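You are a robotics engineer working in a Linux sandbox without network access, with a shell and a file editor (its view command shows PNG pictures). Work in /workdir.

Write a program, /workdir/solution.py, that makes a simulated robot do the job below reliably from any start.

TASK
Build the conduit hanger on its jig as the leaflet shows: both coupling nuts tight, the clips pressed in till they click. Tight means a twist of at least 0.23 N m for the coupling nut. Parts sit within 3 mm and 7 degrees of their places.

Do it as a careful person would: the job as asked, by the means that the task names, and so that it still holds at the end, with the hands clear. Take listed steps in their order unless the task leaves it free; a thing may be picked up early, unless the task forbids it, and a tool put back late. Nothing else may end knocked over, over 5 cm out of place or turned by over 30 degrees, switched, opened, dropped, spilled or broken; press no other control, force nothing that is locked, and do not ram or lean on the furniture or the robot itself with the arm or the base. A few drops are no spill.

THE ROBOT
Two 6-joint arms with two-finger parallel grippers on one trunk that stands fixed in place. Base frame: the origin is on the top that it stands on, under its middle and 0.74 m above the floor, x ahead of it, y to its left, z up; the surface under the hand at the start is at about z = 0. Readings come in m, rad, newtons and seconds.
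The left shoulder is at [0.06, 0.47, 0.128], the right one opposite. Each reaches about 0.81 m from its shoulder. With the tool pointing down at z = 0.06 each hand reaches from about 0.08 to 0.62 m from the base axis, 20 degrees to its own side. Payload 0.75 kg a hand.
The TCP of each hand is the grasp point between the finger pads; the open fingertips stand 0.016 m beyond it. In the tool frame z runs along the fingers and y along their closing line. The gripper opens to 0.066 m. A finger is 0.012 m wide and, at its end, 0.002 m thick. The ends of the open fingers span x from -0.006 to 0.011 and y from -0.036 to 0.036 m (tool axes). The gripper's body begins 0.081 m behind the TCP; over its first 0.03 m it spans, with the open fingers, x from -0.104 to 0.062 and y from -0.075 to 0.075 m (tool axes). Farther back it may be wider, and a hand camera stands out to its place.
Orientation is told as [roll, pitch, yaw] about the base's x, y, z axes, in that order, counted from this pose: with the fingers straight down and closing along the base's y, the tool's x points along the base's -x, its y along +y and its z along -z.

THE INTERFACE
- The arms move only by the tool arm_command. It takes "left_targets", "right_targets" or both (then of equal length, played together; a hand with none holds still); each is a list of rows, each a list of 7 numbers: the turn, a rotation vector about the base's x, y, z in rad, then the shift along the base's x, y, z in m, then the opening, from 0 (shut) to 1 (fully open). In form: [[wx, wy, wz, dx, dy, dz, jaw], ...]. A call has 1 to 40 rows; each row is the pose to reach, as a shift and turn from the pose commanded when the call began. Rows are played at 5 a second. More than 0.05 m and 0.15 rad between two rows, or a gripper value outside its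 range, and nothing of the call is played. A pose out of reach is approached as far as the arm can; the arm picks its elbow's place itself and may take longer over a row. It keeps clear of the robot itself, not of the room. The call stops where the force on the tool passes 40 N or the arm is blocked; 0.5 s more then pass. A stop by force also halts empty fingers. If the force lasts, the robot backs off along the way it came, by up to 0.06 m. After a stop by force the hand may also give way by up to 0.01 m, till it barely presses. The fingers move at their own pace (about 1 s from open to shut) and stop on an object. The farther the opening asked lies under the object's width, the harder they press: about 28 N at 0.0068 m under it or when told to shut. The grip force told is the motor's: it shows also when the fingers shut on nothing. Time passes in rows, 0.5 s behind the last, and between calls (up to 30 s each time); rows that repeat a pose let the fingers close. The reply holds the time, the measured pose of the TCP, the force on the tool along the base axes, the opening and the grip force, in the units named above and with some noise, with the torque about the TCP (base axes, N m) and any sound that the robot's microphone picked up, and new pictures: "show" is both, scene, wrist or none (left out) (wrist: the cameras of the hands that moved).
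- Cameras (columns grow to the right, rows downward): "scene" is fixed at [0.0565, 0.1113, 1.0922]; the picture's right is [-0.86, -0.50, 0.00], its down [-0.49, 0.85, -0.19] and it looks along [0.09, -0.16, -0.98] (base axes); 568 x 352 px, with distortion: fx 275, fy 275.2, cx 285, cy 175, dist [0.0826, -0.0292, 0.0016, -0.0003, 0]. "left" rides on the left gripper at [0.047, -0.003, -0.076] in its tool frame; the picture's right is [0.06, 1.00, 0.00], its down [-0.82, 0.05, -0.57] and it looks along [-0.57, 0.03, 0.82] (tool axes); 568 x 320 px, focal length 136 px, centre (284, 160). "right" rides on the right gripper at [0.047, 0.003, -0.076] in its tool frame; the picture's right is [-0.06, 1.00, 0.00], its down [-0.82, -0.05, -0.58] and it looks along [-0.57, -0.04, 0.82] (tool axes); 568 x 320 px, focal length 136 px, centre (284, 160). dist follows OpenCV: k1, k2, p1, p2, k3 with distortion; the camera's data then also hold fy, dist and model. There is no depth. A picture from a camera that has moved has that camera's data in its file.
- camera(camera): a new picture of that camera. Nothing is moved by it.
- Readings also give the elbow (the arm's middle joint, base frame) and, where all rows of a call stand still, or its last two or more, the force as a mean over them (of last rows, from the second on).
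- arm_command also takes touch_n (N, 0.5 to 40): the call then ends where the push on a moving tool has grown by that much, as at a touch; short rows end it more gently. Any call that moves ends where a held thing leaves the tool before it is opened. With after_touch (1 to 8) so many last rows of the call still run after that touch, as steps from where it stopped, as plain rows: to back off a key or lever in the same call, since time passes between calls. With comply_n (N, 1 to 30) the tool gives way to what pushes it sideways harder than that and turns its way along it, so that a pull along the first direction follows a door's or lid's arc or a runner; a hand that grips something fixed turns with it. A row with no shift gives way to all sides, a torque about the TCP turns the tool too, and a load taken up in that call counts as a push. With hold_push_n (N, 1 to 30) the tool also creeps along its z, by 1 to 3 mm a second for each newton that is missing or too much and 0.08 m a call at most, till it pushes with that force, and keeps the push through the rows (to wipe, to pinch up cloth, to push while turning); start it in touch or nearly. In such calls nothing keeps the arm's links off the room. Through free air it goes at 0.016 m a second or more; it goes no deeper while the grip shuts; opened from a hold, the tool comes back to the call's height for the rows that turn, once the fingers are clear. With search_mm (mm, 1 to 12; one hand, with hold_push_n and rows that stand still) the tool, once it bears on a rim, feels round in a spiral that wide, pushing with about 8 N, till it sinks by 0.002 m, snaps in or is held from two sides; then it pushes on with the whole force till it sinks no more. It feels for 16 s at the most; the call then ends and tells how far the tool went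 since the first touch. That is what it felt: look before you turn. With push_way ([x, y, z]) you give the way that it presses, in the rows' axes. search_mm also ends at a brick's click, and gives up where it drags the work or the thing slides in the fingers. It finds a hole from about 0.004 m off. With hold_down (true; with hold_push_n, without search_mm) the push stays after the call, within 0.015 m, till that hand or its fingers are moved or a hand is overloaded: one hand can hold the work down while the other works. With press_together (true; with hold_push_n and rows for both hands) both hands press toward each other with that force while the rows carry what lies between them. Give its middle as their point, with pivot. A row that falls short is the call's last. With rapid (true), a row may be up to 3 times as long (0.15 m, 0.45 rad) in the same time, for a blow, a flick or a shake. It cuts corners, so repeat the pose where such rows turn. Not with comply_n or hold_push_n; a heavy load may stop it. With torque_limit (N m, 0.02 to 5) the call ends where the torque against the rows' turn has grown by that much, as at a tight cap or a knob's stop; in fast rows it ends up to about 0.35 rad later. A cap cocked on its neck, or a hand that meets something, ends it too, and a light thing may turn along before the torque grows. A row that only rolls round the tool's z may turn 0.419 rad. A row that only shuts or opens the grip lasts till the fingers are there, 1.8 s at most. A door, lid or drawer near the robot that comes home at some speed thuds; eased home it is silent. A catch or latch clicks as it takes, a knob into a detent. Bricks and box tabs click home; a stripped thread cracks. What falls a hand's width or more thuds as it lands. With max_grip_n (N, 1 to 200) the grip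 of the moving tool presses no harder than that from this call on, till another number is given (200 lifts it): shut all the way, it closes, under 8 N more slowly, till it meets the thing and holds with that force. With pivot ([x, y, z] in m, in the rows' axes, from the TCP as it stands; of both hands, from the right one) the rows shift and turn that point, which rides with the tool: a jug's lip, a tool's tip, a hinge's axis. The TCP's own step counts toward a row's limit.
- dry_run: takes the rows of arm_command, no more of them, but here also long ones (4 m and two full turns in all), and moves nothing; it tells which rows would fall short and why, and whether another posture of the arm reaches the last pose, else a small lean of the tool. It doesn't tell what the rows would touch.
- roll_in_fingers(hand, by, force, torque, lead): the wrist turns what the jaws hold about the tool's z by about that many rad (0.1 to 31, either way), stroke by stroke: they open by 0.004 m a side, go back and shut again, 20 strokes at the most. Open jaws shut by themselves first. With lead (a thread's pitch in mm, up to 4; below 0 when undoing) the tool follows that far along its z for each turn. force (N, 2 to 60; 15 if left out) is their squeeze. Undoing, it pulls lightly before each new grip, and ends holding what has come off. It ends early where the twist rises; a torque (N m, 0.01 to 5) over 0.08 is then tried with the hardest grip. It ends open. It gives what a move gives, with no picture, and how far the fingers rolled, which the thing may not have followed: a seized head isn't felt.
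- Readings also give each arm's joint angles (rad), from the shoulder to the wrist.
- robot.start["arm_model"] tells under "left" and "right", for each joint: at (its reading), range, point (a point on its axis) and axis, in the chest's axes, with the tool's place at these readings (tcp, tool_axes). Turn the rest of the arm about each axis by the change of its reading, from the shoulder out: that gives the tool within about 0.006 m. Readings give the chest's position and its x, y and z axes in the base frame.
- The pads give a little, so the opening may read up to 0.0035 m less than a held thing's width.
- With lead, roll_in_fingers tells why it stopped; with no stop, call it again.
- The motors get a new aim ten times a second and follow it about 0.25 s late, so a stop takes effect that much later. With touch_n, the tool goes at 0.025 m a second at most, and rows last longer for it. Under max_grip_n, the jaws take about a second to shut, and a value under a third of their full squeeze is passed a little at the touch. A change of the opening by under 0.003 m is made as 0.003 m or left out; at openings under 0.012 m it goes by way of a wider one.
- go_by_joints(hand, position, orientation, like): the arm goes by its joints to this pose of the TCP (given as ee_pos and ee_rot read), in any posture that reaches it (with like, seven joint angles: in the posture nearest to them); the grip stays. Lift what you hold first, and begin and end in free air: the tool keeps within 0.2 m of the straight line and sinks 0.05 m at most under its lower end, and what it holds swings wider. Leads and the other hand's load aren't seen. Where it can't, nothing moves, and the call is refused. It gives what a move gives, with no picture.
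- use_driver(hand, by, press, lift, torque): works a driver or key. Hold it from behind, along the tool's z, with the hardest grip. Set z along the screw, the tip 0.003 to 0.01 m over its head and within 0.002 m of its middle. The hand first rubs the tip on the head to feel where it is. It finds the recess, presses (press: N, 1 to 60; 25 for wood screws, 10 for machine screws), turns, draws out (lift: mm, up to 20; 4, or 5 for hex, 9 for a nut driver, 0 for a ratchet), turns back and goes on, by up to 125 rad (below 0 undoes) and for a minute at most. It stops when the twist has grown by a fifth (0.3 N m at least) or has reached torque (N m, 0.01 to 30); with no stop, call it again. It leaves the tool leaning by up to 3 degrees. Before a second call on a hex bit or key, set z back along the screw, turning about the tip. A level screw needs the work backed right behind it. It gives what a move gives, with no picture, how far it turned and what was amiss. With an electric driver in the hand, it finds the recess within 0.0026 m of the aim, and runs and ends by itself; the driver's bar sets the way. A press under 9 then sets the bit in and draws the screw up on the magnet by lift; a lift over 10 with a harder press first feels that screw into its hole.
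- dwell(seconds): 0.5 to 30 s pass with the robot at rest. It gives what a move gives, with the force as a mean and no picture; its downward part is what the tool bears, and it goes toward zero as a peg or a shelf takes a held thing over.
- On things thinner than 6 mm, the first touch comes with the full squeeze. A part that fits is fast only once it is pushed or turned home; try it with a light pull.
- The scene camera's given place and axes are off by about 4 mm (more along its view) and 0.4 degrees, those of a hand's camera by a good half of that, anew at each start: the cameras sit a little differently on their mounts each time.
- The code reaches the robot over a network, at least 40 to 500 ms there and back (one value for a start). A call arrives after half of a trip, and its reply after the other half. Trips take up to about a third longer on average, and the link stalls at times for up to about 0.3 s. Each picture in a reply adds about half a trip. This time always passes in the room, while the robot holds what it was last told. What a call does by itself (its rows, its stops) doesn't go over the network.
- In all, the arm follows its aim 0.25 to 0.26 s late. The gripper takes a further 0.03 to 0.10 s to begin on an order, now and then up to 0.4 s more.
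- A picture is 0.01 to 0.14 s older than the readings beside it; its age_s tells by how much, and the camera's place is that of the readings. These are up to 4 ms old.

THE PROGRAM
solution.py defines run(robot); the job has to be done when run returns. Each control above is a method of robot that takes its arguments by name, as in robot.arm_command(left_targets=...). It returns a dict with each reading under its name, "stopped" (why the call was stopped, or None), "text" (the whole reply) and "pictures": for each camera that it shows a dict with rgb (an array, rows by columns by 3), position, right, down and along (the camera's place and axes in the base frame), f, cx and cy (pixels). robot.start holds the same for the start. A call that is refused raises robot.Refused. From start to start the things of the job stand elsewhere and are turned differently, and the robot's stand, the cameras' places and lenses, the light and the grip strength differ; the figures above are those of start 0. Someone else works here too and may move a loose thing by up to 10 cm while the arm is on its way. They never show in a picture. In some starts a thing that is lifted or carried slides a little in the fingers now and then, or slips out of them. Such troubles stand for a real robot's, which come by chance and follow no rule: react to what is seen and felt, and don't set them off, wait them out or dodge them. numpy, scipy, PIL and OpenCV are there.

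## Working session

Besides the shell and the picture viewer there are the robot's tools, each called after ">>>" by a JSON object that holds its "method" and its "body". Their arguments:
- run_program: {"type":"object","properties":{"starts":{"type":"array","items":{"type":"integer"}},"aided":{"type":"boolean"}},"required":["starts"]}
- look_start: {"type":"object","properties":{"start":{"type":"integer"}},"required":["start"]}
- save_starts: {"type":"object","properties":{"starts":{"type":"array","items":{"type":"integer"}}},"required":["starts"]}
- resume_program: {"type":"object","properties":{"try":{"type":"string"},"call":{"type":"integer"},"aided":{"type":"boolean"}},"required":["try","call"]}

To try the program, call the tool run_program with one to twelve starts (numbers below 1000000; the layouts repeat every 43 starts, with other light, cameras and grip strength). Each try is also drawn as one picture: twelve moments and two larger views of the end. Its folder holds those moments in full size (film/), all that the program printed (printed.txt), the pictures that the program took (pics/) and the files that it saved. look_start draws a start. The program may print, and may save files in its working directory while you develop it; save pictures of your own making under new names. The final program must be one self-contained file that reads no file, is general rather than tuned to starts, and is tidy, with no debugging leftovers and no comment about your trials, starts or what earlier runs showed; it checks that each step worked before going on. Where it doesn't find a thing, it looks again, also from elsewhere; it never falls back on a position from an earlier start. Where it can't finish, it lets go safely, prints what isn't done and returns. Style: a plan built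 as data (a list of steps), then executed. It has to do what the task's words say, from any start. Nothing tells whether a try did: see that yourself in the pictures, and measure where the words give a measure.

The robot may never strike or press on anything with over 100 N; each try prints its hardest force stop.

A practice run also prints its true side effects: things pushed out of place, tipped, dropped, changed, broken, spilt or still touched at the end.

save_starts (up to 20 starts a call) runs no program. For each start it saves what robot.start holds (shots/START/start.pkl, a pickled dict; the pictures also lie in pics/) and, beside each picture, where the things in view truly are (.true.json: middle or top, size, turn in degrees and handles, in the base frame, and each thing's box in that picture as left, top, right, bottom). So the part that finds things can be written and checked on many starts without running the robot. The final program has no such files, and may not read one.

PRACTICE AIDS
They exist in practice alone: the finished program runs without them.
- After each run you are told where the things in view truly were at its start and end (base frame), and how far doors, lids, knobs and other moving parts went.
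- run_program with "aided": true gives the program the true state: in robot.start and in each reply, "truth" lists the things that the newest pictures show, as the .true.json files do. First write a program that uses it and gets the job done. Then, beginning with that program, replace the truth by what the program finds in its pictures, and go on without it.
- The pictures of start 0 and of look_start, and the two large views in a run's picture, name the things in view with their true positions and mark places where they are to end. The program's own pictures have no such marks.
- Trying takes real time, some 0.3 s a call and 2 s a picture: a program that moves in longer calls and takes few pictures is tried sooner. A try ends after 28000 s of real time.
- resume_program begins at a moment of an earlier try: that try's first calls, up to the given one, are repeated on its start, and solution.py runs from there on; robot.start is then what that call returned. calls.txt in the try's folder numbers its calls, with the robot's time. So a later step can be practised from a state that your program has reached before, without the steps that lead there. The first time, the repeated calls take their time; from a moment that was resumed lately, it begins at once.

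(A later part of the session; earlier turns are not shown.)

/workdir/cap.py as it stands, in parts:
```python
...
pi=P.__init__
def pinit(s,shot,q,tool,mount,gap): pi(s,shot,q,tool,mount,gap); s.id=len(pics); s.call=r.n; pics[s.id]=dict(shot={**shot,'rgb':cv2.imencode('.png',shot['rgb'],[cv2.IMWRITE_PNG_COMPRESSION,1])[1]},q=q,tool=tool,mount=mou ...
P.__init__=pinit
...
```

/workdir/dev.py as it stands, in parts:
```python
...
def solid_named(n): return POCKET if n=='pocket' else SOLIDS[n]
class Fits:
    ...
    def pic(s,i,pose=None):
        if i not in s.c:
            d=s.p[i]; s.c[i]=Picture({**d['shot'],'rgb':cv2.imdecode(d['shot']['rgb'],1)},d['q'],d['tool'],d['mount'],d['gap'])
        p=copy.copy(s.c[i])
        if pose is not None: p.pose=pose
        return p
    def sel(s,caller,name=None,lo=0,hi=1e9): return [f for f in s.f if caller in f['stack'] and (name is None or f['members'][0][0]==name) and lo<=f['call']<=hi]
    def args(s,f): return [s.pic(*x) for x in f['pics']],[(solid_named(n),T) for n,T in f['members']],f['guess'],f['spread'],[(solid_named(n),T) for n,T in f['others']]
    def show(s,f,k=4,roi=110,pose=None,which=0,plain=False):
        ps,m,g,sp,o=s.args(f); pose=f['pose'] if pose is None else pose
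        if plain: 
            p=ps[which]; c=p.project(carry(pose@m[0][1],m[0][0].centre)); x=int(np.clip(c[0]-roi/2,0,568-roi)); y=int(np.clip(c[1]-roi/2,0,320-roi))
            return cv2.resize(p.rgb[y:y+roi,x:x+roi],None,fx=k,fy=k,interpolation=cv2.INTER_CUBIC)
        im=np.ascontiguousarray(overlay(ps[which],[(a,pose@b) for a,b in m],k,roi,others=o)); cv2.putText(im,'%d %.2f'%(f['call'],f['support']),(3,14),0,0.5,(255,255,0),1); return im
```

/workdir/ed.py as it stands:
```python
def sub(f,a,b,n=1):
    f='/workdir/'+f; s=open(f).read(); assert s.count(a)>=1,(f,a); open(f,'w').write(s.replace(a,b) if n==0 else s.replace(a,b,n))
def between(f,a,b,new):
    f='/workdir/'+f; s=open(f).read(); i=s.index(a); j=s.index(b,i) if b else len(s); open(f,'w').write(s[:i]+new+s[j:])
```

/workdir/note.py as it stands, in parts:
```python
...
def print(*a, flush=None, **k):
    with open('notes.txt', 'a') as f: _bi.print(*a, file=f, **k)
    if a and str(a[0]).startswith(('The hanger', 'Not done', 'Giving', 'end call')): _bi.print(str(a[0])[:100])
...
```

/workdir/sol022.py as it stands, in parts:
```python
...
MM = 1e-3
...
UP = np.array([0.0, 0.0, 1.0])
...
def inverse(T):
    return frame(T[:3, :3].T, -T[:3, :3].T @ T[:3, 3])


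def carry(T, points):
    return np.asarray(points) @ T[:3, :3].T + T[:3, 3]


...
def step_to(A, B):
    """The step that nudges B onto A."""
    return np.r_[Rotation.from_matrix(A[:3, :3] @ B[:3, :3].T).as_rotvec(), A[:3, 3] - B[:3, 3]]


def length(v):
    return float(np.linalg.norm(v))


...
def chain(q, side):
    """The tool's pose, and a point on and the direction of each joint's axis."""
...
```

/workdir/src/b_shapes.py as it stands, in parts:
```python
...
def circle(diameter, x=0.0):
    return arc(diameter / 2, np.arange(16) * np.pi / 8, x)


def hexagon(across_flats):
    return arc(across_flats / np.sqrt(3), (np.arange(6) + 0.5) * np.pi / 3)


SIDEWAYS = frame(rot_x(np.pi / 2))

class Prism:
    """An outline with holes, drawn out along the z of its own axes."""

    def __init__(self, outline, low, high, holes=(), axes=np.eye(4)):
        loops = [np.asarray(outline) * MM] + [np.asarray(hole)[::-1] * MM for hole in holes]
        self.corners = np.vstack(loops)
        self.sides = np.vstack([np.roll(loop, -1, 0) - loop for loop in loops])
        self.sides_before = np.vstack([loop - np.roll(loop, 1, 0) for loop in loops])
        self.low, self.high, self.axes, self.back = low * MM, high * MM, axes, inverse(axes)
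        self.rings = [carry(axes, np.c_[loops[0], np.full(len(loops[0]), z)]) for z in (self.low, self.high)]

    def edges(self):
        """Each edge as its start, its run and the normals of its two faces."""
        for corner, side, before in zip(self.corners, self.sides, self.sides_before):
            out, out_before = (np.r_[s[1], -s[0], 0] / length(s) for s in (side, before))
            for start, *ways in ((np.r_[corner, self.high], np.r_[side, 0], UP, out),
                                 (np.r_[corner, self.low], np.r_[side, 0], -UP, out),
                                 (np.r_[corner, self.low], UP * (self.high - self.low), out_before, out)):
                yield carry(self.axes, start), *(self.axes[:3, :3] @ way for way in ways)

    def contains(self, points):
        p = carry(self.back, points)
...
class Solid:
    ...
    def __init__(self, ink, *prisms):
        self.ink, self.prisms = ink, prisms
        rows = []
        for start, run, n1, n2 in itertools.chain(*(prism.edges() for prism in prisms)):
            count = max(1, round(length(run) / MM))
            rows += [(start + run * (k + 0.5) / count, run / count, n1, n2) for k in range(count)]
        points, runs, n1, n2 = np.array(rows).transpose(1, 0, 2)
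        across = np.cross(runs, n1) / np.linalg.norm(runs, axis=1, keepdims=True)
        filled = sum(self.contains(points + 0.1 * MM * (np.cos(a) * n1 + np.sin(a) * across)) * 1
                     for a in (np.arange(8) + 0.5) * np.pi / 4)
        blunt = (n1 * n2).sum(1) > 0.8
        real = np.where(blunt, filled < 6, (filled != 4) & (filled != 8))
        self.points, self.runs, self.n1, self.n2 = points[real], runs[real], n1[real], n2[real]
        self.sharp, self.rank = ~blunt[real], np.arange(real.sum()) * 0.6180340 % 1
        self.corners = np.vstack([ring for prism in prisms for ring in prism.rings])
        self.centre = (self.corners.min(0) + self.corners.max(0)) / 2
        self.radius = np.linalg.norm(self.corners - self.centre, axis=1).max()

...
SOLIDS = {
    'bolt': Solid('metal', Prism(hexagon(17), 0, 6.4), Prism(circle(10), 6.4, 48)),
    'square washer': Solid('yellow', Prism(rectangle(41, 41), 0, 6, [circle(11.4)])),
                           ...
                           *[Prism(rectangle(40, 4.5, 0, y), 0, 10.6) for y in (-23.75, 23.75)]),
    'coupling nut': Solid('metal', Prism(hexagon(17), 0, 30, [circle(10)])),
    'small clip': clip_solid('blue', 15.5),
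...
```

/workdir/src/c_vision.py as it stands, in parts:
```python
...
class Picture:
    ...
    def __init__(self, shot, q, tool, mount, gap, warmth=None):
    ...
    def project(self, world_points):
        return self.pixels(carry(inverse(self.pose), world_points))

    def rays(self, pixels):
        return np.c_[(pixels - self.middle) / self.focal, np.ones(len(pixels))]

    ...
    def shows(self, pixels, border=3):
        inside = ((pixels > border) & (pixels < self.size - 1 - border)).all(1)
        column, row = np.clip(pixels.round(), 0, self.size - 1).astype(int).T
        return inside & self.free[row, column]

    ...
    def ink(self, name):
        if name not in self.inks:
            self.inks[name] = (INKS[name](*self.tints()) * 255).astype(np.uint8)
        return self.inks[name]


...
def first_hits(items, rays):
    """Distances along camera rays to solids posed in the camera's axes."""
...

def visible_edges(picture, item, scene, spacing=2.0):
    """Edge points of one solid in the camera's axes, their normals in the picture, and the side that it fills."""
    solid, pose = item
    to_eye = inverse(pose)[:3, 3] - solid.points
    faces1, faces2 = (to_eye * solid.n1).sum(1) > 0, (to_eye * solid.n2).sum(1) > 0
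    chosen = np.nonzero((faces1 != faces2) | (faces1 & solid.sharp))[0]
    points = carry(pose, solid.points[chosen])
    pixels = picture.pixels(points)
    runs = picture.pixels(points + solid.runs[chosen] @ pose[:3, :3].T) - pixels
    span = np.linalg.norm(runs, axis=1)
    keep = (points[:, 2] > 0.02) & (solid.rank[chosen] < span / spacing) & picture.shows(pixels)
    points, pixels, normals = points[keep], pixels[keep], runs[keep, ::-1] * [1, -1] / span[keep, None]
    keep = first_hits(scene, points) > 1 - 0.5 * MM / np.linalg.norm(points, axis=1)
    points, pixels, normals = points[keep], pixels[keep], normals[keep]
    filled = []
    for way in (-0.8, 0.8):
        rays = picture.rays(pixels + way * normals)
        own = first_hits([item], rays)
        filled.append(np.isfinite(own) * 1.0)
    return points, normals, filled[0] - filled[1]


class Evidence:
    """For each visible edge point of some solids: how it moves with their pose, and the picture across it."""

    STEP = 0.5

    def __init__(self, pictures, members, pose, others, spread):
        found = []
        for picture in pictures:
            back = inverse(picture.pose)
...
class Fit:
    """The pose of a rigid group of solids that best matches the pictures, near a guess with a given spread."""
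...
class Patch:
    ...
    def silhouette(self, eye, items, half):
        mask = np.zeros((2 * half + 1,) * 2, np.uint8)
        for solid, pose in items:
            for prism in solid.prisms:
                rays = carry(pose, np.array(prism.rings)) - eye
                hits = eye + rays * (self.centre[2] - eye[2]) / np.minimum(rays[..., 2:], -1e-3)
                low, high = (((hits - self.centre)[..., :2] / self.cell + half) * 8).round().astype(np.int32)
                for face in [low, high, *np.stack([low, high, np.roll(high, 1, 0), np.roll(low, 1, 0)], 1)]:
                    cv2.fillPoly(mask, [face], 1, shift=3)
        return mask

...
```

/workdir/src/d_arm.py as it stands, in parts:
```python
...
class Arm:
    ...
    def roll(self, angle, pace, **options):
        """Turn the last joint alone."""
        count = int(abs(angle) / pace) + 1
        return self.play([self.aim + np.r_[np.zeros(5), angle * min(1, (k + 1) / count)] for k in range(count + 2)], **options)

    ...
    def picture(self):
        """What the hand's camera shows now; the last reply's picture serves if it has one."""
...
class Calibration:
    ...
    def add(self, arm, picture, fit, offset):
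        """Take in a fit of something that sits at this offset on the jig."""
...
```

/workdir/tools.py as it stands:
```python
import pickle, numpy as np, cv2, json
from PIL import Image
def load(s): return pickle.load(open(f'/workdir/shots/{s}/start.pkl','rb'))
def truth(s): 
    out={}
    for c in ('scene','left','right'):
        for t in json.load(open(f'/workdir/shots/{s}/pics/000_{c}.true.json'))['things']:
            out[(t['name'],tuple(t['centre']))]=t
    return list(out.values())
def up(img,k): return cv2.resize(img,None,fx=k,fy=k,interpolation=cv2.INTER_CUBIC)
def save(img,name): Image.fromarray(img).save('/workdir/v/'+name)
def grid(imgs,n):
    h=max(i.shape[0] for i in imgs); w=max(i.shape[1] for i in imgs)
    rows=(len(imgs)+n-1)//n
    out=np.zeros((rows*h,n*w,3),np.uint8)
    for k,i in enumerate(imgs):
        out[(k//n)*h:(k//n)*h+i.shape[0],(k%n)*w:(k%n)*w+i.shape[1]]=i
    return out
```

```bash
cd /workdir && python - <<'E'
from ed import *
sub('cap.py','def pinit(s,shot,q,tool,mount,gap): pi(s,shot,q,tool,mount,gap);','def pinit(s,shot,q,tool,mount,gap,*a): pi(s,shot,q,tool,mount,gap,*a);')
sub('cap.py','gap=gap,call=r.n','gap=gap,warmth=getattr(s,"warmth",None),call=r.n')
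sub('dev.py',"d['mount'],d['gap'])","d['mount'],d['gap'],d.get('warmth'))")
E
(python cap.py 023_start52 > /tmp/c52.txt 2>&1; python cap.py 023_start44 > /tmp/c44.txt 2>&1) &
(python cap.py 023_start53 > /tmp/c53.txt 2>&1; python cap.py 023_start50 > /tmp/c50.txt 2>&1) &
for r in 44 45 50 53; do echo "#### $r"; awk '/== step 0/,/== step 2/' runs/023_start$r/notes.txt | cut -c1-230; done
```

```text
#### 44
== step 0 bolt call 41 t 152 cpu 69
 study bolt rest 0 1.28 [53 50 50] [0.5 0.6 5.1 -0.0 0.0 -0.0] [191 151 24] [-0.2 -0.4 -0.1]
   truth [193 152  24] 98.0 0 mine [191 151 24]
 take left pitch -0 w 10 final 0.41 69 [6.0 0.1 -0.1 -0.0] short [-0.7 -0.5 -0.7] push 2 gap 8.1 N 33
  held 0.46 0.46 0.45 #0 37 [1.3 -17 -0.5 -1.2 0.1 -0.4] seat 0.48 224 [0.1 0.2 -0.0 -0.6]
  held 0.37 0.43 0.51 #0 30 [2.2 -53 -0.1 -3.0 0.0 -0.3] seat 0.38 214 [0.0 0.2 0.1 -0.5]
h0.3 lower 3.6 aimed 0.1 push 1>10 [0.8 -1.1 -0.5]
  held 0.35 0.55 0.53 #1 30 [2.9 -60 -0.3 -3.3 0.1 -0.3] seat 0.36 194 [0.1 0.2 -0.0 -0.7]
h0.3 lower 5.1 aimed 5.4 push 1>12 [0.7 0.6 -0.3]
  held 0.46 0.53 0.50 #0 37 [0.6 -15 -0.4 -1.2 0.1 -0.4] seat 0.44 192 [0.2 0.2 0.0 -0.8]
h0.6 lower 0.0 aimed 0.2 push 2>10 [0.7 -0.5 0.5]
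   truth [280 225  42] -34.0 0 mine [279 224 41]
  sits 0.72 0.77 58 [-0.9 3.1 -8.0 -0.3 0.0 0.0]

== step 1 bolt call 66 t 235 cpu 72
 study bolt rest 0 1.24 [55 56 56] [-1.0 1.5 -16 0.0 0.1 0.2] [87 132 25] [-0.8 -0.2 0.5]
   truth [ 89 132  24] 72.0 0 mine [87 132 25]
 take left pitch -30 w 10 final 0.50 63 [-5.5 -0.3 0.1 -0.2] short [0.6 -0.7 -0.5] push 2 gap 8.1 N 32
  held 0.49 0.49 0.59 #0 21 [-0.2 4.0 0.7 -1.5 0.0 -0.8] seat 0.67 123 [-0.1 -0.2 0.4 -0.1]
  held 0.47 0.55 0.60 #0 21 [-0.2 4.6 0.7 -1.5 0.0 -0.7] seat 0.64 139 [-0.1 -0.3 0.3 -0.1]
h2.3 h1.1 h0.3 lower 5.3 aimed -1.0 push 2>10 [-1.8 0.1 -0.5]
  held 0.45 0.41 0.45 #0 19 [0.3 21 -0.0 -0.8 0.0 -0.2] seat 0.59 121 [0.1 -0.1 0.1 -0.1]
h1.0 h0.5 lower 4.5 aimed -1.2 push 3>13 [-3.5 0.0 -1.4]
  held 0.37 0.39 0.46 #0 19 [0.1 12 -0.5 -1.3 0.1 -0.6] seat 0.67 144 [-0.3 -0.3 0.2 -0.2]
h0.4 lower 6.1 aimed 1.5 push 1>10 [2.2 0.1 -0.5]
  held 0.52 0.52 0.49 #0 20 [-0.7 2.4 -0.1 -1.4 0.0 -0.7] seat 0.63 131 [0.2 -0.1 0.3 -0.1]
h0.2 lower 6.3 aimed -0.1 push 2>11 [3.3 0.6 -1.6]
  held 0.45 0.49 0.58 #0 19 [1.2 -13 0.9 -1.9 0.1 -1.1] seat 0.69 135 [-0.2 -0.4 0.2 -0.2]
h0.5 lower 4.6 aimed -7.5 push 2>12 [4.2 1.3 -0.5]
  held 0.52 0.53 0.56 #0 23 [0.9 -27 1.1 -2.1 0.1 -1.3] seat 0.63 128 [-0.0 -0.2 0.4 -0.4]
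h2.0 h0.4 lower 6.6 aimed -0.4 push 1>12 [6.1 0.2 -1.3]
  held 0.49 0.50 0.50 #0 20 [1.1 -16 0.4 -1.6 0.2 -1.0] seat 0.67 126 [-0.1 -0.5 0.3 -0.2]
h0.9 h0.6 lower 4.8 aimed -6.3 push 2>14 [8.7 0.2 -2.4]
  held 0.45 0.49 0.54 #0 18 [-1.0 -12 -1.2 -1.3 0.1 -1.0] seat 0.61 134 [0.1 -0.4 0.4 -0.2]
h0.2 lower 3.4 aimed -8.4 push 1>11 [2.4 -0.8 -2.4]
   truth [280 -25  42] 150.0 0 mine [277 -26 42]
  sits 0.66 0.71 48 [-4.5 1.2 -2.1 0.4 0.1 -0.1]

== step 2 square washer call 136 t 363 cpu 76
#### 45
== step 0 bolt call 41 t 147 cpu 65
 study bolt rest 0 1.23 [55 54 54] [0.1 -0.2 -15 0.0 0.0 0.1] [149 40 25] [0.1 0.6 1.6]
   truth [144  38  24] 9.0 0 mine [149 40 25]
 take left pitch -15 w 10 final 0.52 51 [4.7 -0.2 -0.5 -0.2] a2.4 short [0.0 -0.6 -0.1] push 2 gap 8.2 N 33
  held 0.38 0.38 0.47 #0 29 [-0.2 13 0.4 -1.0 -0.0 -0.3] seat 0.56 171 [-0.0 -0.0 -0.5 -0.4]
  held 0.47 0.44 0.47 #0 28 [-3.5 -1.4 0.1 -0.9 -0.1 -0.4] seat 0.56 191 [0.1 -0.0 -0.5 -0.4]
h2.0 h2.0 h0.4 lower 1.2 aimed -1.4 push 2>11 [-2.3 -0.1 -0.1]
   truth [280 175  42] -90.0 0 mine [284 177 42]
  sits 0.60 0.71 54 [12 8.8 4.0 -0.6 0.2 2.4]

== step 1 bolt call 60 t 224 cpu 68
 study bolt rest 0 1.02 [34 39 39] [1.9 -1.6 -9.0 0.0 0.1 -0.6] [130 331 23] [0.6 -2.3 -1.1]
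   truth [126 331  24] 123.0 0 mine [130 331 24]
 take left pitch -15 w 10 final 0.41 48 [15 -0.9 0.1 0.0] short [0.5 -0.8 0.1] push 4 gap 8.2 N 32
  held 0.27 0.27 0.27 #0 23 [0.1 -10 0.1 -0.6 -0.0 -0.2] seat 0.50 176 [0.1 -0.6 0.6 -0.2]
  held 0.23 0.23 0.29 #0 23 [0.8 23 0.1 -0.7 -0.0 -0.5] seat 0.52 192 [-0.0 -0.8 0.7 -0.1]
h1.4 h0.6 lower 4.2 aimed 1.0 push 2>9 [-2.6 -0.2 -0.6]
  held 0.36 0.36 0.38 #0 23 [-0.1 27 -0.1 -0.6 -0.0 -0.6] seat 0.49 180 [0.3 -0.6 0.8 0.1]
h0.6 lower 4.4 aimed -0.5 push 1>11 [0.2 -0.1 -0.9]
  held 0.25 0.27 0.29 #0 23 [2.0 30 0.3 -0.4 0.0 -0.4] seat 0.51 186 [-0.7 -0.7 0.8 -0.1]
h1.3 h0.6 lower -0.0 aimed -3.9 push 2>13 [-2.8 -0.1 0.2]
   truth [280 -75  42] -27.0 0 mine [285 -72 42]
  sits 0.62 0.68 57 [-2.8 -2.8 -0.2 0.1 -0.4 0.2]

== step 2 square washer call 91 t 286 cpu 71
#### 50
== step 0 bolt call 41 t 148 cpu 65
 study bolt rest 0 1.33 [63 62 62] [-1.2 -0.4 -2.4 0.0 -0.0 -0.1] [221 259 24] [-0.6 0.2 -0.2]
   truth [218 265  24] 19.0 0 mine [221 259 24]
 take left pitch 0 w 10 final 0.56 66 [-2.2 0.3 0.1 -0.1] a1.6 short [1.1 0.5 0.1] push 2 gap 8.3 N 33
  held 0.57 0.57 0.71 #0 41 [2.1 -13 -0.9 -1.2 -0.0 -0.3] seat 0.47 243 [0.3 -0.0 -0.2 0.1]
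  held 0.66 0.68 0.71 #0 34 [-0.7 -52 -0.3 -3.0 0.1 -0.3] seat 0.40 224 [0.1 -0.1 0.0 0.1]
h1.9 h1.5 h2.0 h0.9 lower 5.3 aimed 3.0 push 2>8 [1.3 1.2 0.2]
  held 0.49 0.70 0.66 #1 34 [0.3 -57 -1.1 -3.2 0.2 -0.4] seat 0.43 212 [0.2 -0.0 -0.1 -0.1]
h2.1 h0.3 lower 4.4 aimed 0.7 push 2>9 [-2.4 -0.8 -0.5]
  held 0.64 0.69 0.72 #0 35 [-0.1 -52 -0.5 -3.0 0.1 -0.4] seat 0.39 194 [0.6 -1.8 -0.1 0.3]
h1.2 h1.4 h1.7 h1.1 h0.6 lower -0.5 aimed -3.2 push 2>10 [3.8 -0.1 0.7]
   truth [280 175  42] -91.0 0 mine [281 169 42]
  sits 0.66 0.70 51 [0.9 1.2 -1.4 1.7 -0.4 -0.2]

== step 1 bolt call 76 t 255 cpu 68
 study bolt rest 0 1.13 [52 55 55] [-2.0 -1.8 17 0.0 -0.0 -0.1] [464 173 24] [-0.5 0.4 0.1]
   truth [462 182  24] 63.0 0 mine [464 173 24]
 take left pitch 15 w 10 final 0.45 65 [8.8 0.4 0.9 0.1] short [-0.7 -0.3 -1.1] push 2 gap 8.3 N 34
  held 0.50 0.50 0.55 #0 55 [3.3 11 -0.7 0.6 -0.0 -0.6] seat 0.48 306 [-0.2 0.3 -0.4 -0.2]
  held 0.49 0.42 0.53 #0 48 [0.8 -55 -0.3 -2.9 0.2 0.6] seat 0.45 282 [-0.2 0.1 -0.1 -0.4]
h0.9 h1.8 h2.1 h1.9 h1.3 h0.5 lower 4.9 aimed 3.6 push 1>8 [-2.4 0.3 -0.6]
  held 0.50 0.53 0.58 #0 49 [2.0 -54 -0.6 -2.8 0.1 0.5] seat 0.44 257 [-0.2 0.0 -0.4 -0.5]
h0.8 h0.7 h1.5 h0.9 lower 4.9 aimed -0.8 push 2>10 [2.9 1.0 -2.3]
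  held 0.51 0.52 0.61 #0 52 [2.1 -32 -1.8 -2.3 0.1 0.1] seat 0.46 252 [-0.5 0.1 -0.5 -0.4]
h2.0 h2.2 h1.0 h1.5 h2.4 h1.5 h1.1 lower 4.9 aimed 1.4 push 2>10 [-0.4 -0.6 -1.7]
  held 0.49 0.49 0.56 #0 51 [2.1 -28 -1.2 -2.2 0.1 0.0] seat 0.47 250 [-0.5 0.2 -0.4 -0.6]
h1.6 h2.8 h0.7 lower 3.4 aimed -6.1 push 2>9 [1.8 1.8 -4.7]
   truth [280 -75  42] -90.0 0 mine [279 -82 41]
  sits 0.76 0.80 60 [-2.1 0.0 -2.7 0.1 0.5 -0.1]

== step 2 square washer call 127 t 363 cpu 72
#### 53
== step 0 bolt call 41 t 134 cpu 66
 study bolt rest 0 0.86 [21 23 23] [-2.8 0.9 11 -0.3 0.7 0.7] [410 53 25] [-0.7 -0.2 1.2]
   truth [415  54  24] -117.0 0 mine [410 53 25]
 take left pitch -0 w 10 final 0.18 79 [8.8 0.7 -0.7 -0.2] short [0.7 -0.1 -0.9] push 2 gap 8.0 N 33
  held 0.31 0.31 0.39 #0 48 [0.7 -11 -0.7 -0.8 -0.1 0.2] seat 0.42 236 [0.4 -0.0 0.3 -0.1]
  held 0.32 0.34 0.35 #0 44 [0.3 -29 -0.1 -1.6 -0.1 0.0] seat 0.35 228 [0.3 0.1 0.3 -0.3]
h1.1 h0.1 lower 5.4 aimed 1.7 push 2>11 [0.9 0.3 -0.8]
  held 0.27 0.28 0.30 #0 44 [1.2 -25 -0.0 -1.5 -0.2 0.1] seat 0.34 217 [0.4 0.2 0.4 -0.4]
h0.5 lower 4.1 aimed 2.2 push 2>13 [1.4 -0.4 -0.0]
  held 0.27 0.29 0.31 #0 44 [0.4 -30 -0.2 -1.8 -0.1 0.1] seat 0.35 236 [0.7 0.1 0.6 -0.1]
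h1.3 h0.8 h1.2 h0.6 lower 5.0 aimed 2.2 push 1>13 [1.9 0.2 -0.5]
  held 0.29 0.34 0.35 #0 45 [-0.3 -23 0.0 -1.4 -0.1 0.1] seat 0.32 223 [0.7 0.1 0.5 -0.1]
h0.8 h0.9 h0.3 lower 4.0 aimed -1.9 push 1>12 [2.4 -1.2 -0.6]
  held 0.28 0.30 0.31 #0 44 [-0.5 -33 -0.2 -2.0 -0.1 0.1] seat 0.32 221 [0.7 0.2 0.5 -0.2]
h0.4 lower 4.2 aimed -2.1 push 2>13 [4.8 0.1 0.0]
  held 0.27 0.29 0.32 #0 44 [1.4 -30 -0.1 -2.0 -0.1 0.1] seat 0.35 217 [1.0 0.0 0.5 -0.5]
h0.3 lower 5.4 aimed 1.1 push 2>14 [-0.4 0.6 -1.6]
  held 0.27 0.30 0.30 #0 45 [0.5 -26 0.2 -1.9 -0.1 0.1] seat 0.35 211 [1.1 0.2 0.5 -0.1]
h0.5 lower 3.5 aimed -2.3 push 1>15 [8.2 -0.9 -1.2]
   truth [280 -25  47] -14.0 1 mine [277 -27 42]
  sits 0.40 0.44 72 [-1.5 -0.3 -0.9 -1.9 0.6 0.5]

== step 1 bolt call 99 t 270 cpu 72
 study bolt rest 0 0.79 [25 28 28] [-0.3 -2.2 9.4 0.0 -0.0 -0.3] [521 149 23] [-0.9 1.6 -0.3]
   truth [525 148  24] -138.0 0 mine [521 149 24]
 take left pitch -30 w 10  0.32 68 [7.6 -0.1 -1.7 -0.1] short [0.3 0.1 -0.5] push 0 gap 8.0 N 33
  held 0.63 0.63 0.68 #0 18 [-0.7 -18 -0.6 -0.6 0.0 -0.3] h0.3 lower -3.7 aimed -5.0 push 1>4 [-1.1 0.5 -0.0]
  left 0.39 [9.1 0.4 -0.3 -0.1]
   truth [164   2  24] -147.0 0 mine [160 -0.3 24]
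 take right pitch -15 w 10 final 0.69 58 [0.1 -0.3 -0.4 -0.1] short [0.2 0.4 -0.2] push 2 gap 8.0 N 33
  held 0.42 0.42 0.50 #0 28 [0.3 3.3 -0.4 -0.2 -0.2 -0.2] seat 0.67 166 [0.7 0.4 -0.1 -0.5]
  held 0.47 0.41 0.49 #0 28 [1.4 14 0.2 0.0 -0.0 -0.3] seat 0.65 188 [0.9 0.3 0.1 -0.7]
h0.2 lower -1.7 aimed -3.9 push 1>10 [-3.8 0.3 -0.1]
   truth [ 280 -275   42] -148.0 0 mine [278 -277 41]
  sits 0.76 0.86 62 [2.4 6.9 6.4 0.0 -0.0 0.2]

== step 2 square washer call 130 t 339 cpu 75
```

```bash
cd /workdir; sleep 200; cat /tmp/c52.txt /tmp/c53.txt /tmp/c44.txt /tmp/c50.txt
```

```text
Giving up: the coupling nut at +125 mm did not work out.
Not done: the coupling nut at +125 mm; the small clip at -75 mm; the large clip at -25 mm; the large
end call 781 t 2112 cpu 163 MB 340

675 518 781
The hanger is built.
end call 641 t 1447 cpu 90 MB 216

425 157 641
The hanger is built.
end call 633 t 1521 cpu 79 MB 216

406 149 633
The hanger is built.
end call 635 t 1568 cpu 73 MB 213

357 137 635
```

```bash
cd /workdir && cat > t44.py <<'E'
from dev import *
ims=[]
for run,lo,hi in (('023_start50',76,127),('023_start53',41,99),('023_start44',66,136)):
    F=Fits(run); fs=F.sel('see_held','bolt',lo,hi)[::3][:3]
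    for f in fs: ims+=[F.show(f,5,56,plain=True),F.show(f,5,56)]
save(grid(ims,6),'a.png')
E
python t44.py
```

```text
(no output)
```

View /workdir/v/a.png

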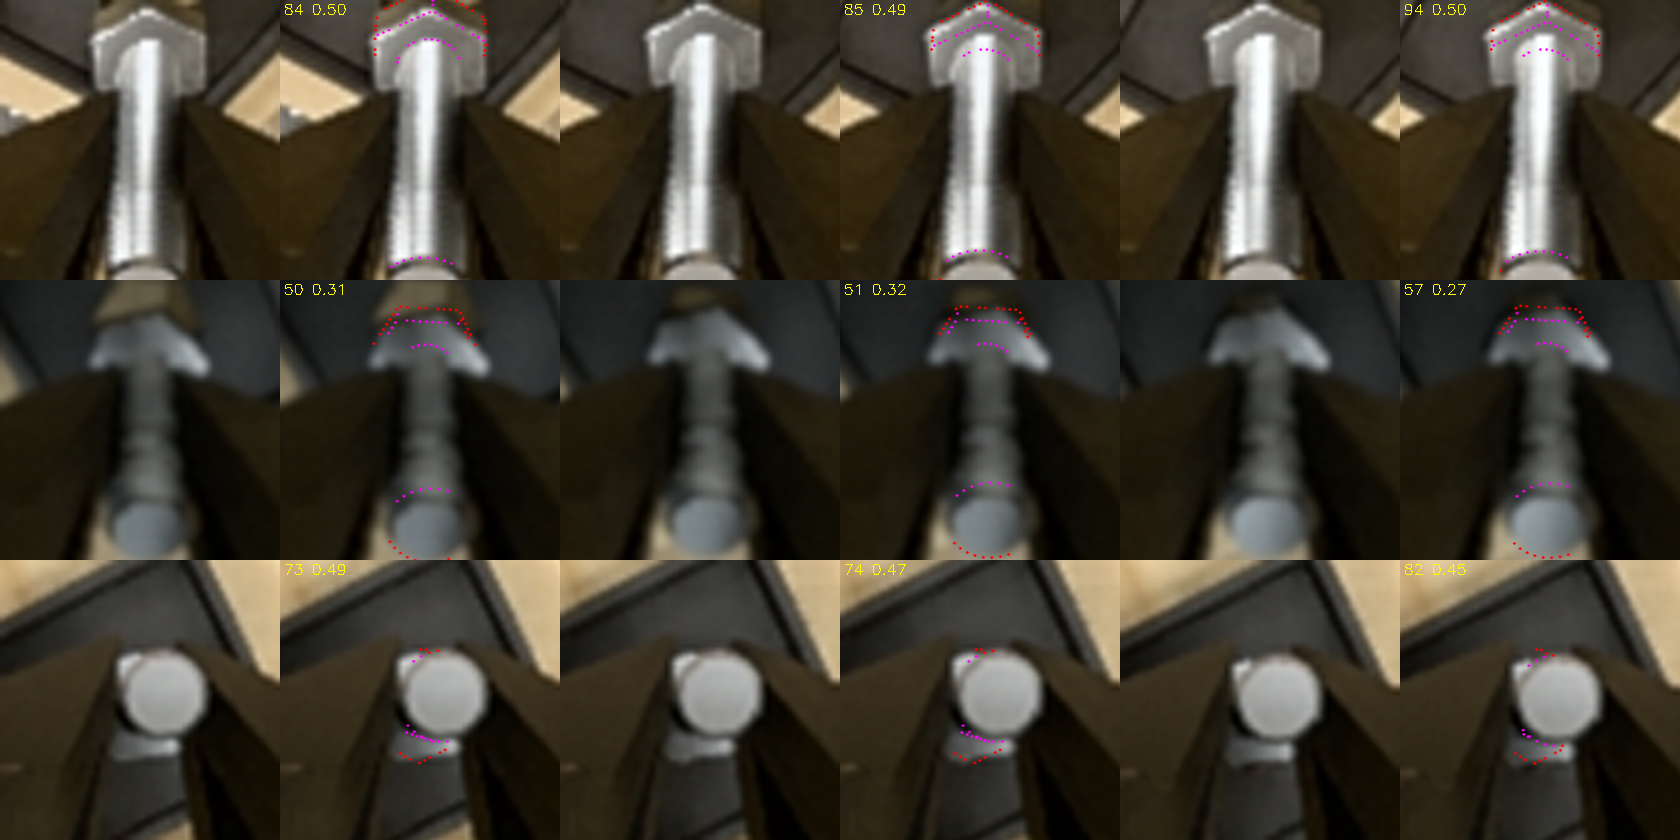

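```bash
cd /workdir && grep -n "study" runs/023_start52/notes.txt | cut -c1-200 | head -12; cat > t44.py <<'E'
from dev import *
ims=[]
F=Fits('023_start52')
fs=[f for f in F.sel('recognise') if 'study' in f['stack'] and 'spot_parts' not in f['stack'] and f['members'][0][0] in('bolt','coupling nut')]
for f in fs: print(f['call'],f['members'][0][0],'%.2f'%f['support'],f['count'],f['pose'][:3,3]*1e3)
seen=set()
for f in fs:
    if f['call'] not in seen:
        seen.add(f['call'])
        for w in (0,1):
            ims+=[F.show(f,5,56,which=w,plain=True),F.show(f,5,56,which=w)]
            ps=F.args(f)[0]; p=copy.copy(ps[w]); p.rgb=np.dstack([p.ink('metal')]*3); c=p.project(carry(f['pose'],solid_named(f['members'][0][0]).centre)); x=int(np.clip(c[0]-28,0,568-56)); y=int(np.clip(c[1]-28,0,320-56)); ims.append(up(p.rgb[y:y+56,x:x+56],5))
save(grid(ims[:24],6),'a.png')
E
python t44.py
```

```text
27: study bolt rest 0 1.35 [64 64 64] [-0.4 4.1 6.1 -0.1 -0.0 -0.0] [116 291 24] [0.0 0.0 -0.3]
37: study bolt rest 0 1.11 [52 54 54] [-1.6 3.2 -36 -0.1 -0.0 -0.7] [92 349 22] [1.5 -0.6 -2.0]
47: study square washer rest 0 1.22 [59 60 60] [1.3 -1.5 0.4 0.0 -0.0 0.0] [241 346 17] [0.0 0.5 0.6]
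57: study square washer rest 0 1.37 [56 56 56] [1.3 -0.0 0.7 -0.0 -0.0 -0.0] [283 404 17] [0.9 0.1 -0.1]
67: study strut rest 0 1.33 [69 69 69] [0.4 8.3 0.0 -0.1 0.0 -0.1] [308 105 11] [0.3 -0.4 1.7]
77: study saddle washer rest 0 1.37 [59 60 60] [3.0 2.0 0.4 -0.0 0.0 -0.1] [391 279 6.0] [1.2 -0.9 -0.9]
87: study saddle washer rest 0 1.42 [59 60 60] [3.3 2.0 -0.1 -0.0 0.0 -0.1] [380 362 6.4] [0.9 -0.6 0.0]
97: study coupling nut rest 1 0.95 [49 57 58] [-5.5 -19 2.1 0.1 -0.0 -0.0] [365 -37 7.7] [0.3 -0.5 -0.5]
113: study bolt rest 0 0.66 [16 20 20] [0.6 0.5 1.8 -0.4 -0.4 -1.4] [187 -343 22] [1.3 0.2 14]
43 bolt 0.62 185 [116.43 291.15   0.3 ]
43 bolt 0.50 182 [116.68 291.07   0.12]
43 bolt 0.61 181 [116.46 291.1    0.29]
61 bolt 0.37 154 [ 91.92 349.58  -0.6 ]
61 bolt 0.42 165 [ 91.91 349.93  -0.37]
61 bolt 0.47 154 [ 91.67 349.42  -1.17]
210 coupling nut 0.55 226 [361.16 -51.48   7.7 ]
210 coupling nut 0.52 185 [361.31 -51.51   7.71]
210 coupling nut 0.14 171 [358.07 -51.4    8.86]
210 coupling nut 0.26 212 [355.9  -49.9   15.76]
210 coupling nut 0.22 205 [355.84 -48.91  15.01]
210 coupling nut 0.31 192 [356.34 -51.32  14.98]
210 coupling nut 0.13 230 [349.95 -47.04  24.38]
210 coupling nut 0.14 229 [351.27 -48.68  22.95]
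210 bolt 0.13 205 [357.53 -50.46  24.18]
307 coupling nut 0.16 233 [ 184.44 -342.22    0.62]
307 bolt 0.17 183 [ 186.98 -342.19   -0.88]
307 bolt 0.14 189 [ 187.23 -343.15   -0.51]
307 bolt 0.30 193 [ 173.76 -344.21   17.89]
307 coupling nut 0.20 216 [ 203.   -339.71   15.4 ]
307 coupling nut 0.20 229 [ 173.52 -344.37   15.65]
307 bolt 0.22 216 [ 170.97 -344.98   24.96]
307 bolt 0.25 235 [ 204.21 -339.18   23.68]
307 coupling nut 0.12 272 [ 201.31 -340.39   22.97]
```

View /workdir/v/a.png

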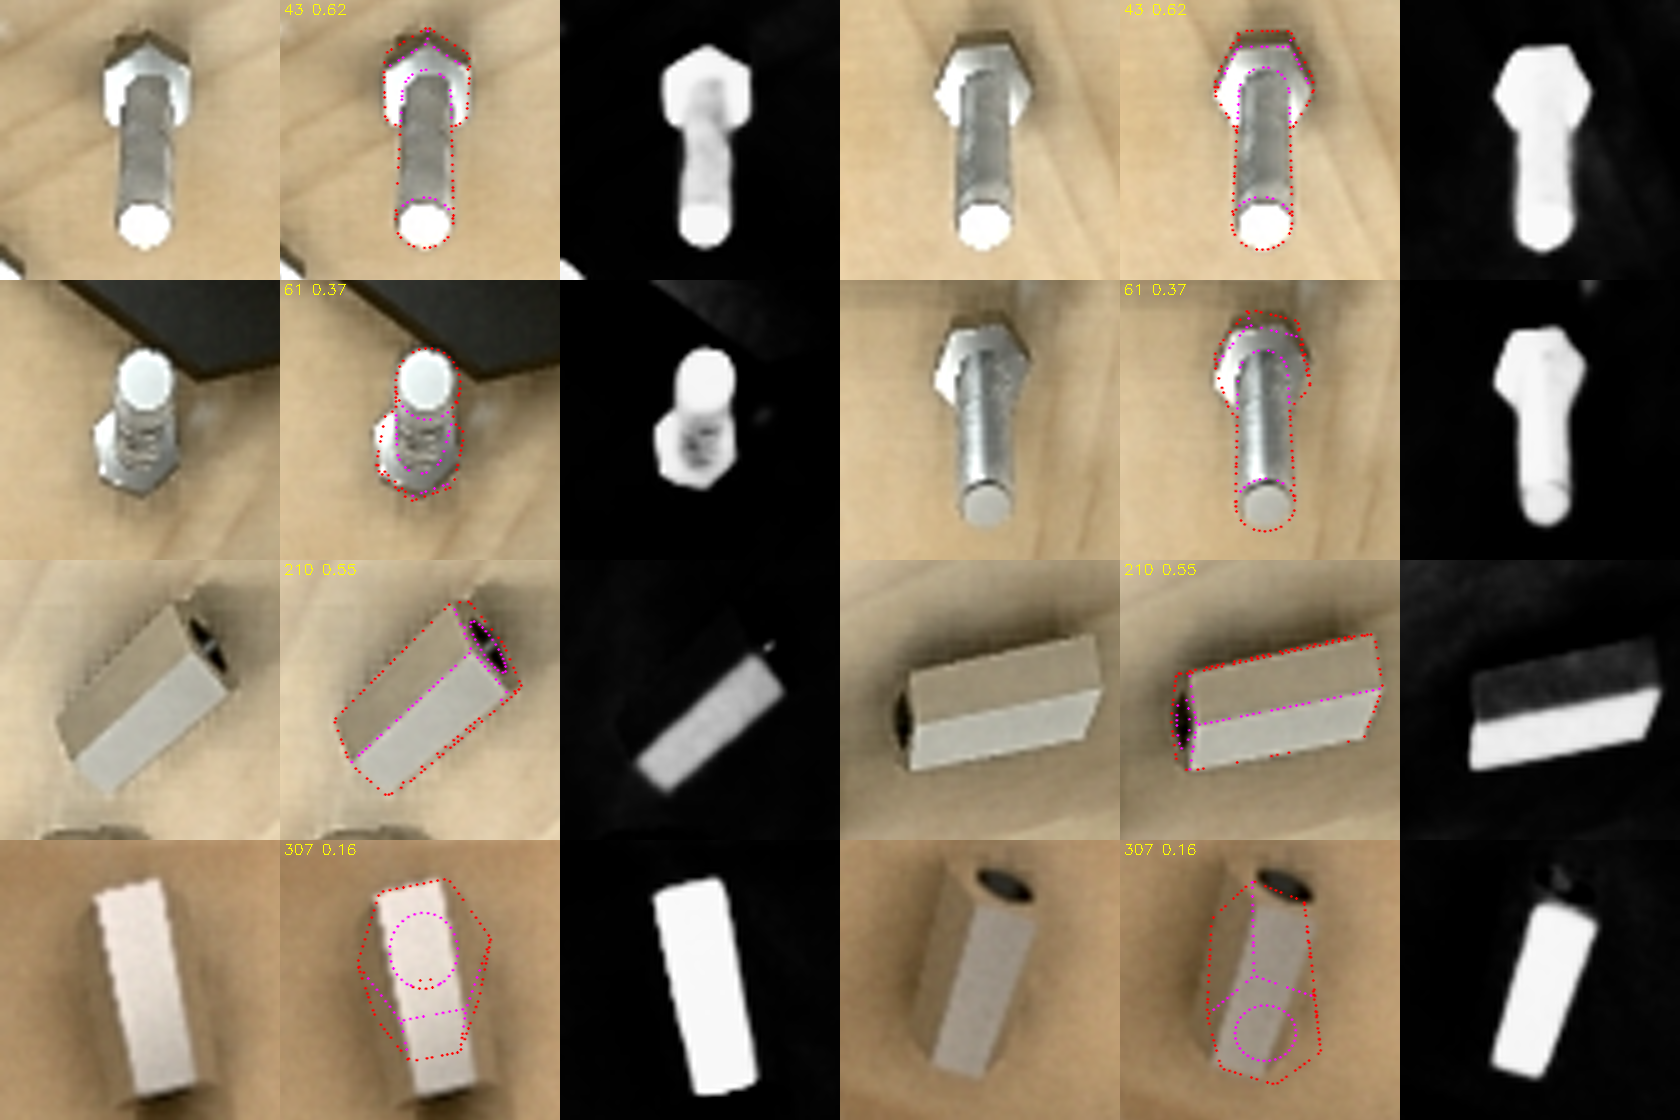

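```bash
cd /workdir && cp -r src /tmp/src_023 && python - <<'E'
from ed import *
sub('src/b_shapes.py','''    def __init__(self, outline, low, high, holes=(), axes=np.eye(4)):
''','''    def __init__(self, outline, low, high, holes=(), axes=np.eye(4), shiny=False):
''')
sub('src/b_shapes.py','''for z in (self.low, self.high)]

    def edges(self):
        """Each edge as its start, its run and the normals of its two faces."""
        for corner, side, before in zip(self.corners, self.sides, self.sides_before):
            out, out_before = (np.r_[s[1], -s[0], 0] / length(s) for s in (side, before))
            for start, *ways in ((np.r_[corner, self.high], np.r_[side, 0], UP, out),
                                 (np.r_[corner, self.low], np.r_[side, 0], -UP, out),
                                 (np.r_[corner, self.low], UP * (self.high - self.low), out_before, out)):
                yield carry(self.axes, start), *(self.axes[:3, :3] @ way for way in ways)
''','''for z in (self.low, self.high)]
        self.normals = np.array([-UP, UP, *map(outward, self.sides_before[:len(outline)])]) @ axes[:3, :3].T
        self.shiny = shiny

    def edges(self):
        """Each edge as its start, its run and the normals of the faces on its left and on its right."""
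        for corner, side, before in zip(self.corners, self.sides, self.sides_before):
            for start, *ways in ((np.r_[corner, self.high], np.r_[side, 0], UP, outward(side)),
                                 (np.r_[corner, self.low], np.r_[side, 0], outward(side), -UP),
                                 (np.r_[corner, self.low], UP * (self.high - self.low), outward(before), outward(side))):
                yield carry(self.axes, start), *(self.axes[:3, :3] @ way for way in ways)
''')
sub('src/b_shapes.py','''SIDEWAYS = frame''','''def outward(side):
    return np.r_[side[1], -side[0], 0] / length(side)


SIDEWAYS = frame''')
sub('src/b_shapes.py','''        rows = []
        for start, run, n1, n2 in itertools.chain(*(prism.edges() for prism in prisms)):
            count = max(1, round(length(run) / MM))
            rows += [(start + run * (k + 0.5) / count, run / count, n1, n2) for k in range(count)]
''','''        rows, shiny = [], []
        for prism in prisms:
            for start, run, n1, n2 in prism.edges():
                count = max(1, round(length(run) / MM))
                rows += [(start + run * (k + 0.5) / count, run / count, n1, n2) for k in range(count)]
                shiny += [prism.shiny] * count
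''')
sub('src/b_shapes.py','''        self.sharp, self.rank = ~blunt[real], np.arange(real.sum()) * 0.6180340 % 1
''','''        self.sharp, self.shiny, self.rank = ~blunt[real], np.array(shiny)[real], np.arange(real.sum()) * 0.6180340 % 1
''')
sub('src/b_shapes.py',"Prism(hexagon(17), 0, 6.4), Prism(circle(10)","Prism(hexagon(17), 0, 6.4, shiny=True), Prism(circle(10)")
sub('src/b_shapes.py',"Prism(hexagon(17), 0, 30, [circle(10)])","Prism(hexagon(17), 0, 30, [circle(10)], shiny=True)")
between('src/c_vision.py','def visible_edges','class Evidence','''def gleaming(normals, to_eye, up):
    """Whether shiny faces look grey: they do where they mirror what is above, else they take the table's colour."""
    facing = (normals * to_eye).sum(1, keepdims=True)
    return (facing[:, 0] > 0) & ((2 * facing * normals - to_eye) @ up > 0)


def visible_edges(picture, item, scene, spacing=2.0):
    """Edge points of one solid in the camera's axes, their normals in the picture, and the side that has its ink."""
    solid, pose = item
    to_eye, up = inverse(pose)[:3, 3] - solid.points, (picture.pose @ pose)[2, :3]
    faces1, faces2 = (to_eye * solid.n1).sum(1) > 0, (to_eye * solid.n2).sum(1) > 0
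    points = carry(pose, solid.points)
    pixels = picture.pixels(points)
    runs = picture.pixels(points + solid.runs @ pose[:3, :3].T) - pixels
    span = np.linalg.norm(runs, axis=1)
    keep = np.nonzero(((faces1 != faces2) | (faces1 & solid.sharp)) & (points[:, 2] > 0.02)
                      & (solid.rank < span / spacing) & picture.shows(pixels))[0]
    keep = keep[first_hits(scene, points[keep]) > 1 - 0.5 * MM / np.linalg.norm(points[keep], axis=1)]
    normals = runs[keep, ::-1] * [1, -1] / span[keep, None]
    before, after = (np.isfinite(first_hits([item], picture.rays(pixels[keep] + way * normals))) for way in (-0.8, 0.8))
    left, right = (gleaming(faces[keep], to_eye[keep], up) for faces in (solid.n1, solid.n2))
    return points[keep], normals, np.where(solid.shiny[keep], 1.0 * right - left, 1.0 * before - after)


''')
sub('src/c_vision.py','''                for face in [low, high, *np.stack([low, high, np.roll(high, 1, 0), np.roll(low, 1, 0)], 1)]:
                    cv2.fillPoly(mask, [face], 1, shift=3)
''','''                faces = [low, high, *np.stack([low, high, np.roll(high, 1, 0), np.roll(low, 1, 0)], 1)]
                inked = gleaming(prism.normals @ pose[:3, :3].T, -rays.mean((0, 1)), UP) | (not prism.shiny)
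                for face in itertools.compress(faces, inked):
                    cv2.fillPoly(mask, [face], 1, shift=3)
''')
E
cat > t44.py <<'E'
from dev import *
import dev
ims=[]
F=Fits('023_start52')
# sign check: on shiny edges that are silhouettes with a gleaming face, both ways must agree
f=F.sel('recognise','bolt',43,43)[0]; ps,m,g,sp,o=F.args(f); p=ps[0]; it=(m[0][0],inverse(p.pose)@f['pose'])
a=visible_edges(p,it,[it])[2]; sh=it[0].shiny.copy(); it[0].shiny[:]=False; b=visible_edges(p,it,[it])[2]; it[0].shiny[:]=sh
print(collections.Counter(zip(a,b)))
for run,lo,hi in (('023_start50',76,127),('023_start53',41,99),('023_start44',66,136)):
    F=Fits(run); fs=F.sel('see_held','bolt',lo,hi)[::3][:6]
    for f in fs:
        fit=Fit(*F.args(f)); ims+=[F.show(f,5,56,pose=fit.pose)]; print(run,f['call'],'%.2f %.2f'%(f['support'],fit.support),step_to(f['pose'],f['guess'])*1e3,step_to(fit.pose,f['guess'])*1e3)
    ims+=[ims[-1]*0]*(-len(ims)%6)
save(grid(ims,6),'a.png')
E
python t44.py
```

```text
Counter({(np.float64(-1.0), np.float64(-1.0)): 31, (np.float64(0.0), np.float64(0.0)): 21, (np.float64(0.0), np.float64(-1.0)): 12, (np.float64(1.0), np.float64(1.0)): 11, (np.float64(-1.0), np.float64(0.0)): 8, (np.float64(0.0), np.float64(1.0)): 2})
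023_start50 84 0.50 0.60 [ 7.86  8.29 -0.25 -0.4   0.63  0.47] [11.2  10.5   1.81 -0.65  1.11  0.66]
023_start50 85 0.49 0.53 [-48.66 -26.08  -0.22   1.59  -2.49   0.17] [12.42 11.35  1.59 -0.63  1.14  0.52]
023_start50 94 0.50 0.56 [-48.   -24.59   0.2    1.5   -2.44   0.08] [15.25 13.03  2.09 -0.72  1.18  0.7 ]
023_start50 104 0.51 0.60 [-28.73 -13.38   1.31   1.21  -1.98   0.4 ] [38.05 25.74  2.26 -1.15  1.96  1.2 ]
023_start50 115 0.49 0.52 [-25.5  -11.39   0.67   1.17  -1.85   0.49] [42.05 26.11  3.53 -1.26  1.98  1.23]
023_start53 50 0.31 0.37 [ 6.05  9.29  0.72 -0.65  0.53 -0.17] [ 0.86 -0.07  0.43 -0.21  0.29 -0.16]
023_start53 51 0.32 0.31 [14.81 25.44  0.03 -1.3   0.9  -0.03] [-1.86 -4.43  0.95 -0.02  0.22 -0.11]
023_start53 57 0.27 0.32 [13.34 20.96  0.04 -1.2   0.9  -0.16] [-4.17 -9.73  1.    0.16  0.1  -0.11]
023_start53 62 0.27 0.32 [15.33 25.8   0.27 -1.51  0.99 -0.13] [ -4.83 -10.9    0.68   0.22   0.04  -0.07]
023_start53 70 0.29 0.37 [11.32 20.24 -0.11 -1.12  0.82 -0.11] [-4.73 -8.82  0.65  0.19  0.08 -0.03]
023_start53 78 0.28 0.33 [15.85 28.9   0.2  -1.73  1.07 -0.13] [ -6.25 -10.9    0.28   0.22   0.03  -0.01]
023_start44 73 0.49 0.48 [-3.53  1.84 -0.68  0.85  1.44 -0.09] [-3.67  1.91 -0.7   0.85  1.43 -0.09]
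023_start44 74 0.47 0.47 [-4.02  2.15 -0.68  0.83  1.45 -0.1 ] [-3.48  1.76 -0.68  0.85  1.48 -0.1 ]
023_start44 82 0.45 0.44 [-18.6   10.64   0.08   0.38   0.68  -0.2 ] [-18.38  10.49   0.11   0.39   0.7   -0.21]
023_start44 90 0.37 0.38 [-10.22   6.25   0.46   0.63   1.29  -0.14] [-9.18  6.34  0.41  0.64  1.29 -0.12]
023_start44 95 0.52 0.52 [-1.71  1.78 -0.28  0.72  1.32 -0.09] [-1.73  1.85 -0.26  0.71  1.33 -0.09]
023_start44 101 0.45 0.51 [10.15 -7.7  -0.19  1.04  1.91  0.06] [ 17.78 -10.75  -0.83   1.22   2.23  -0.05]
```

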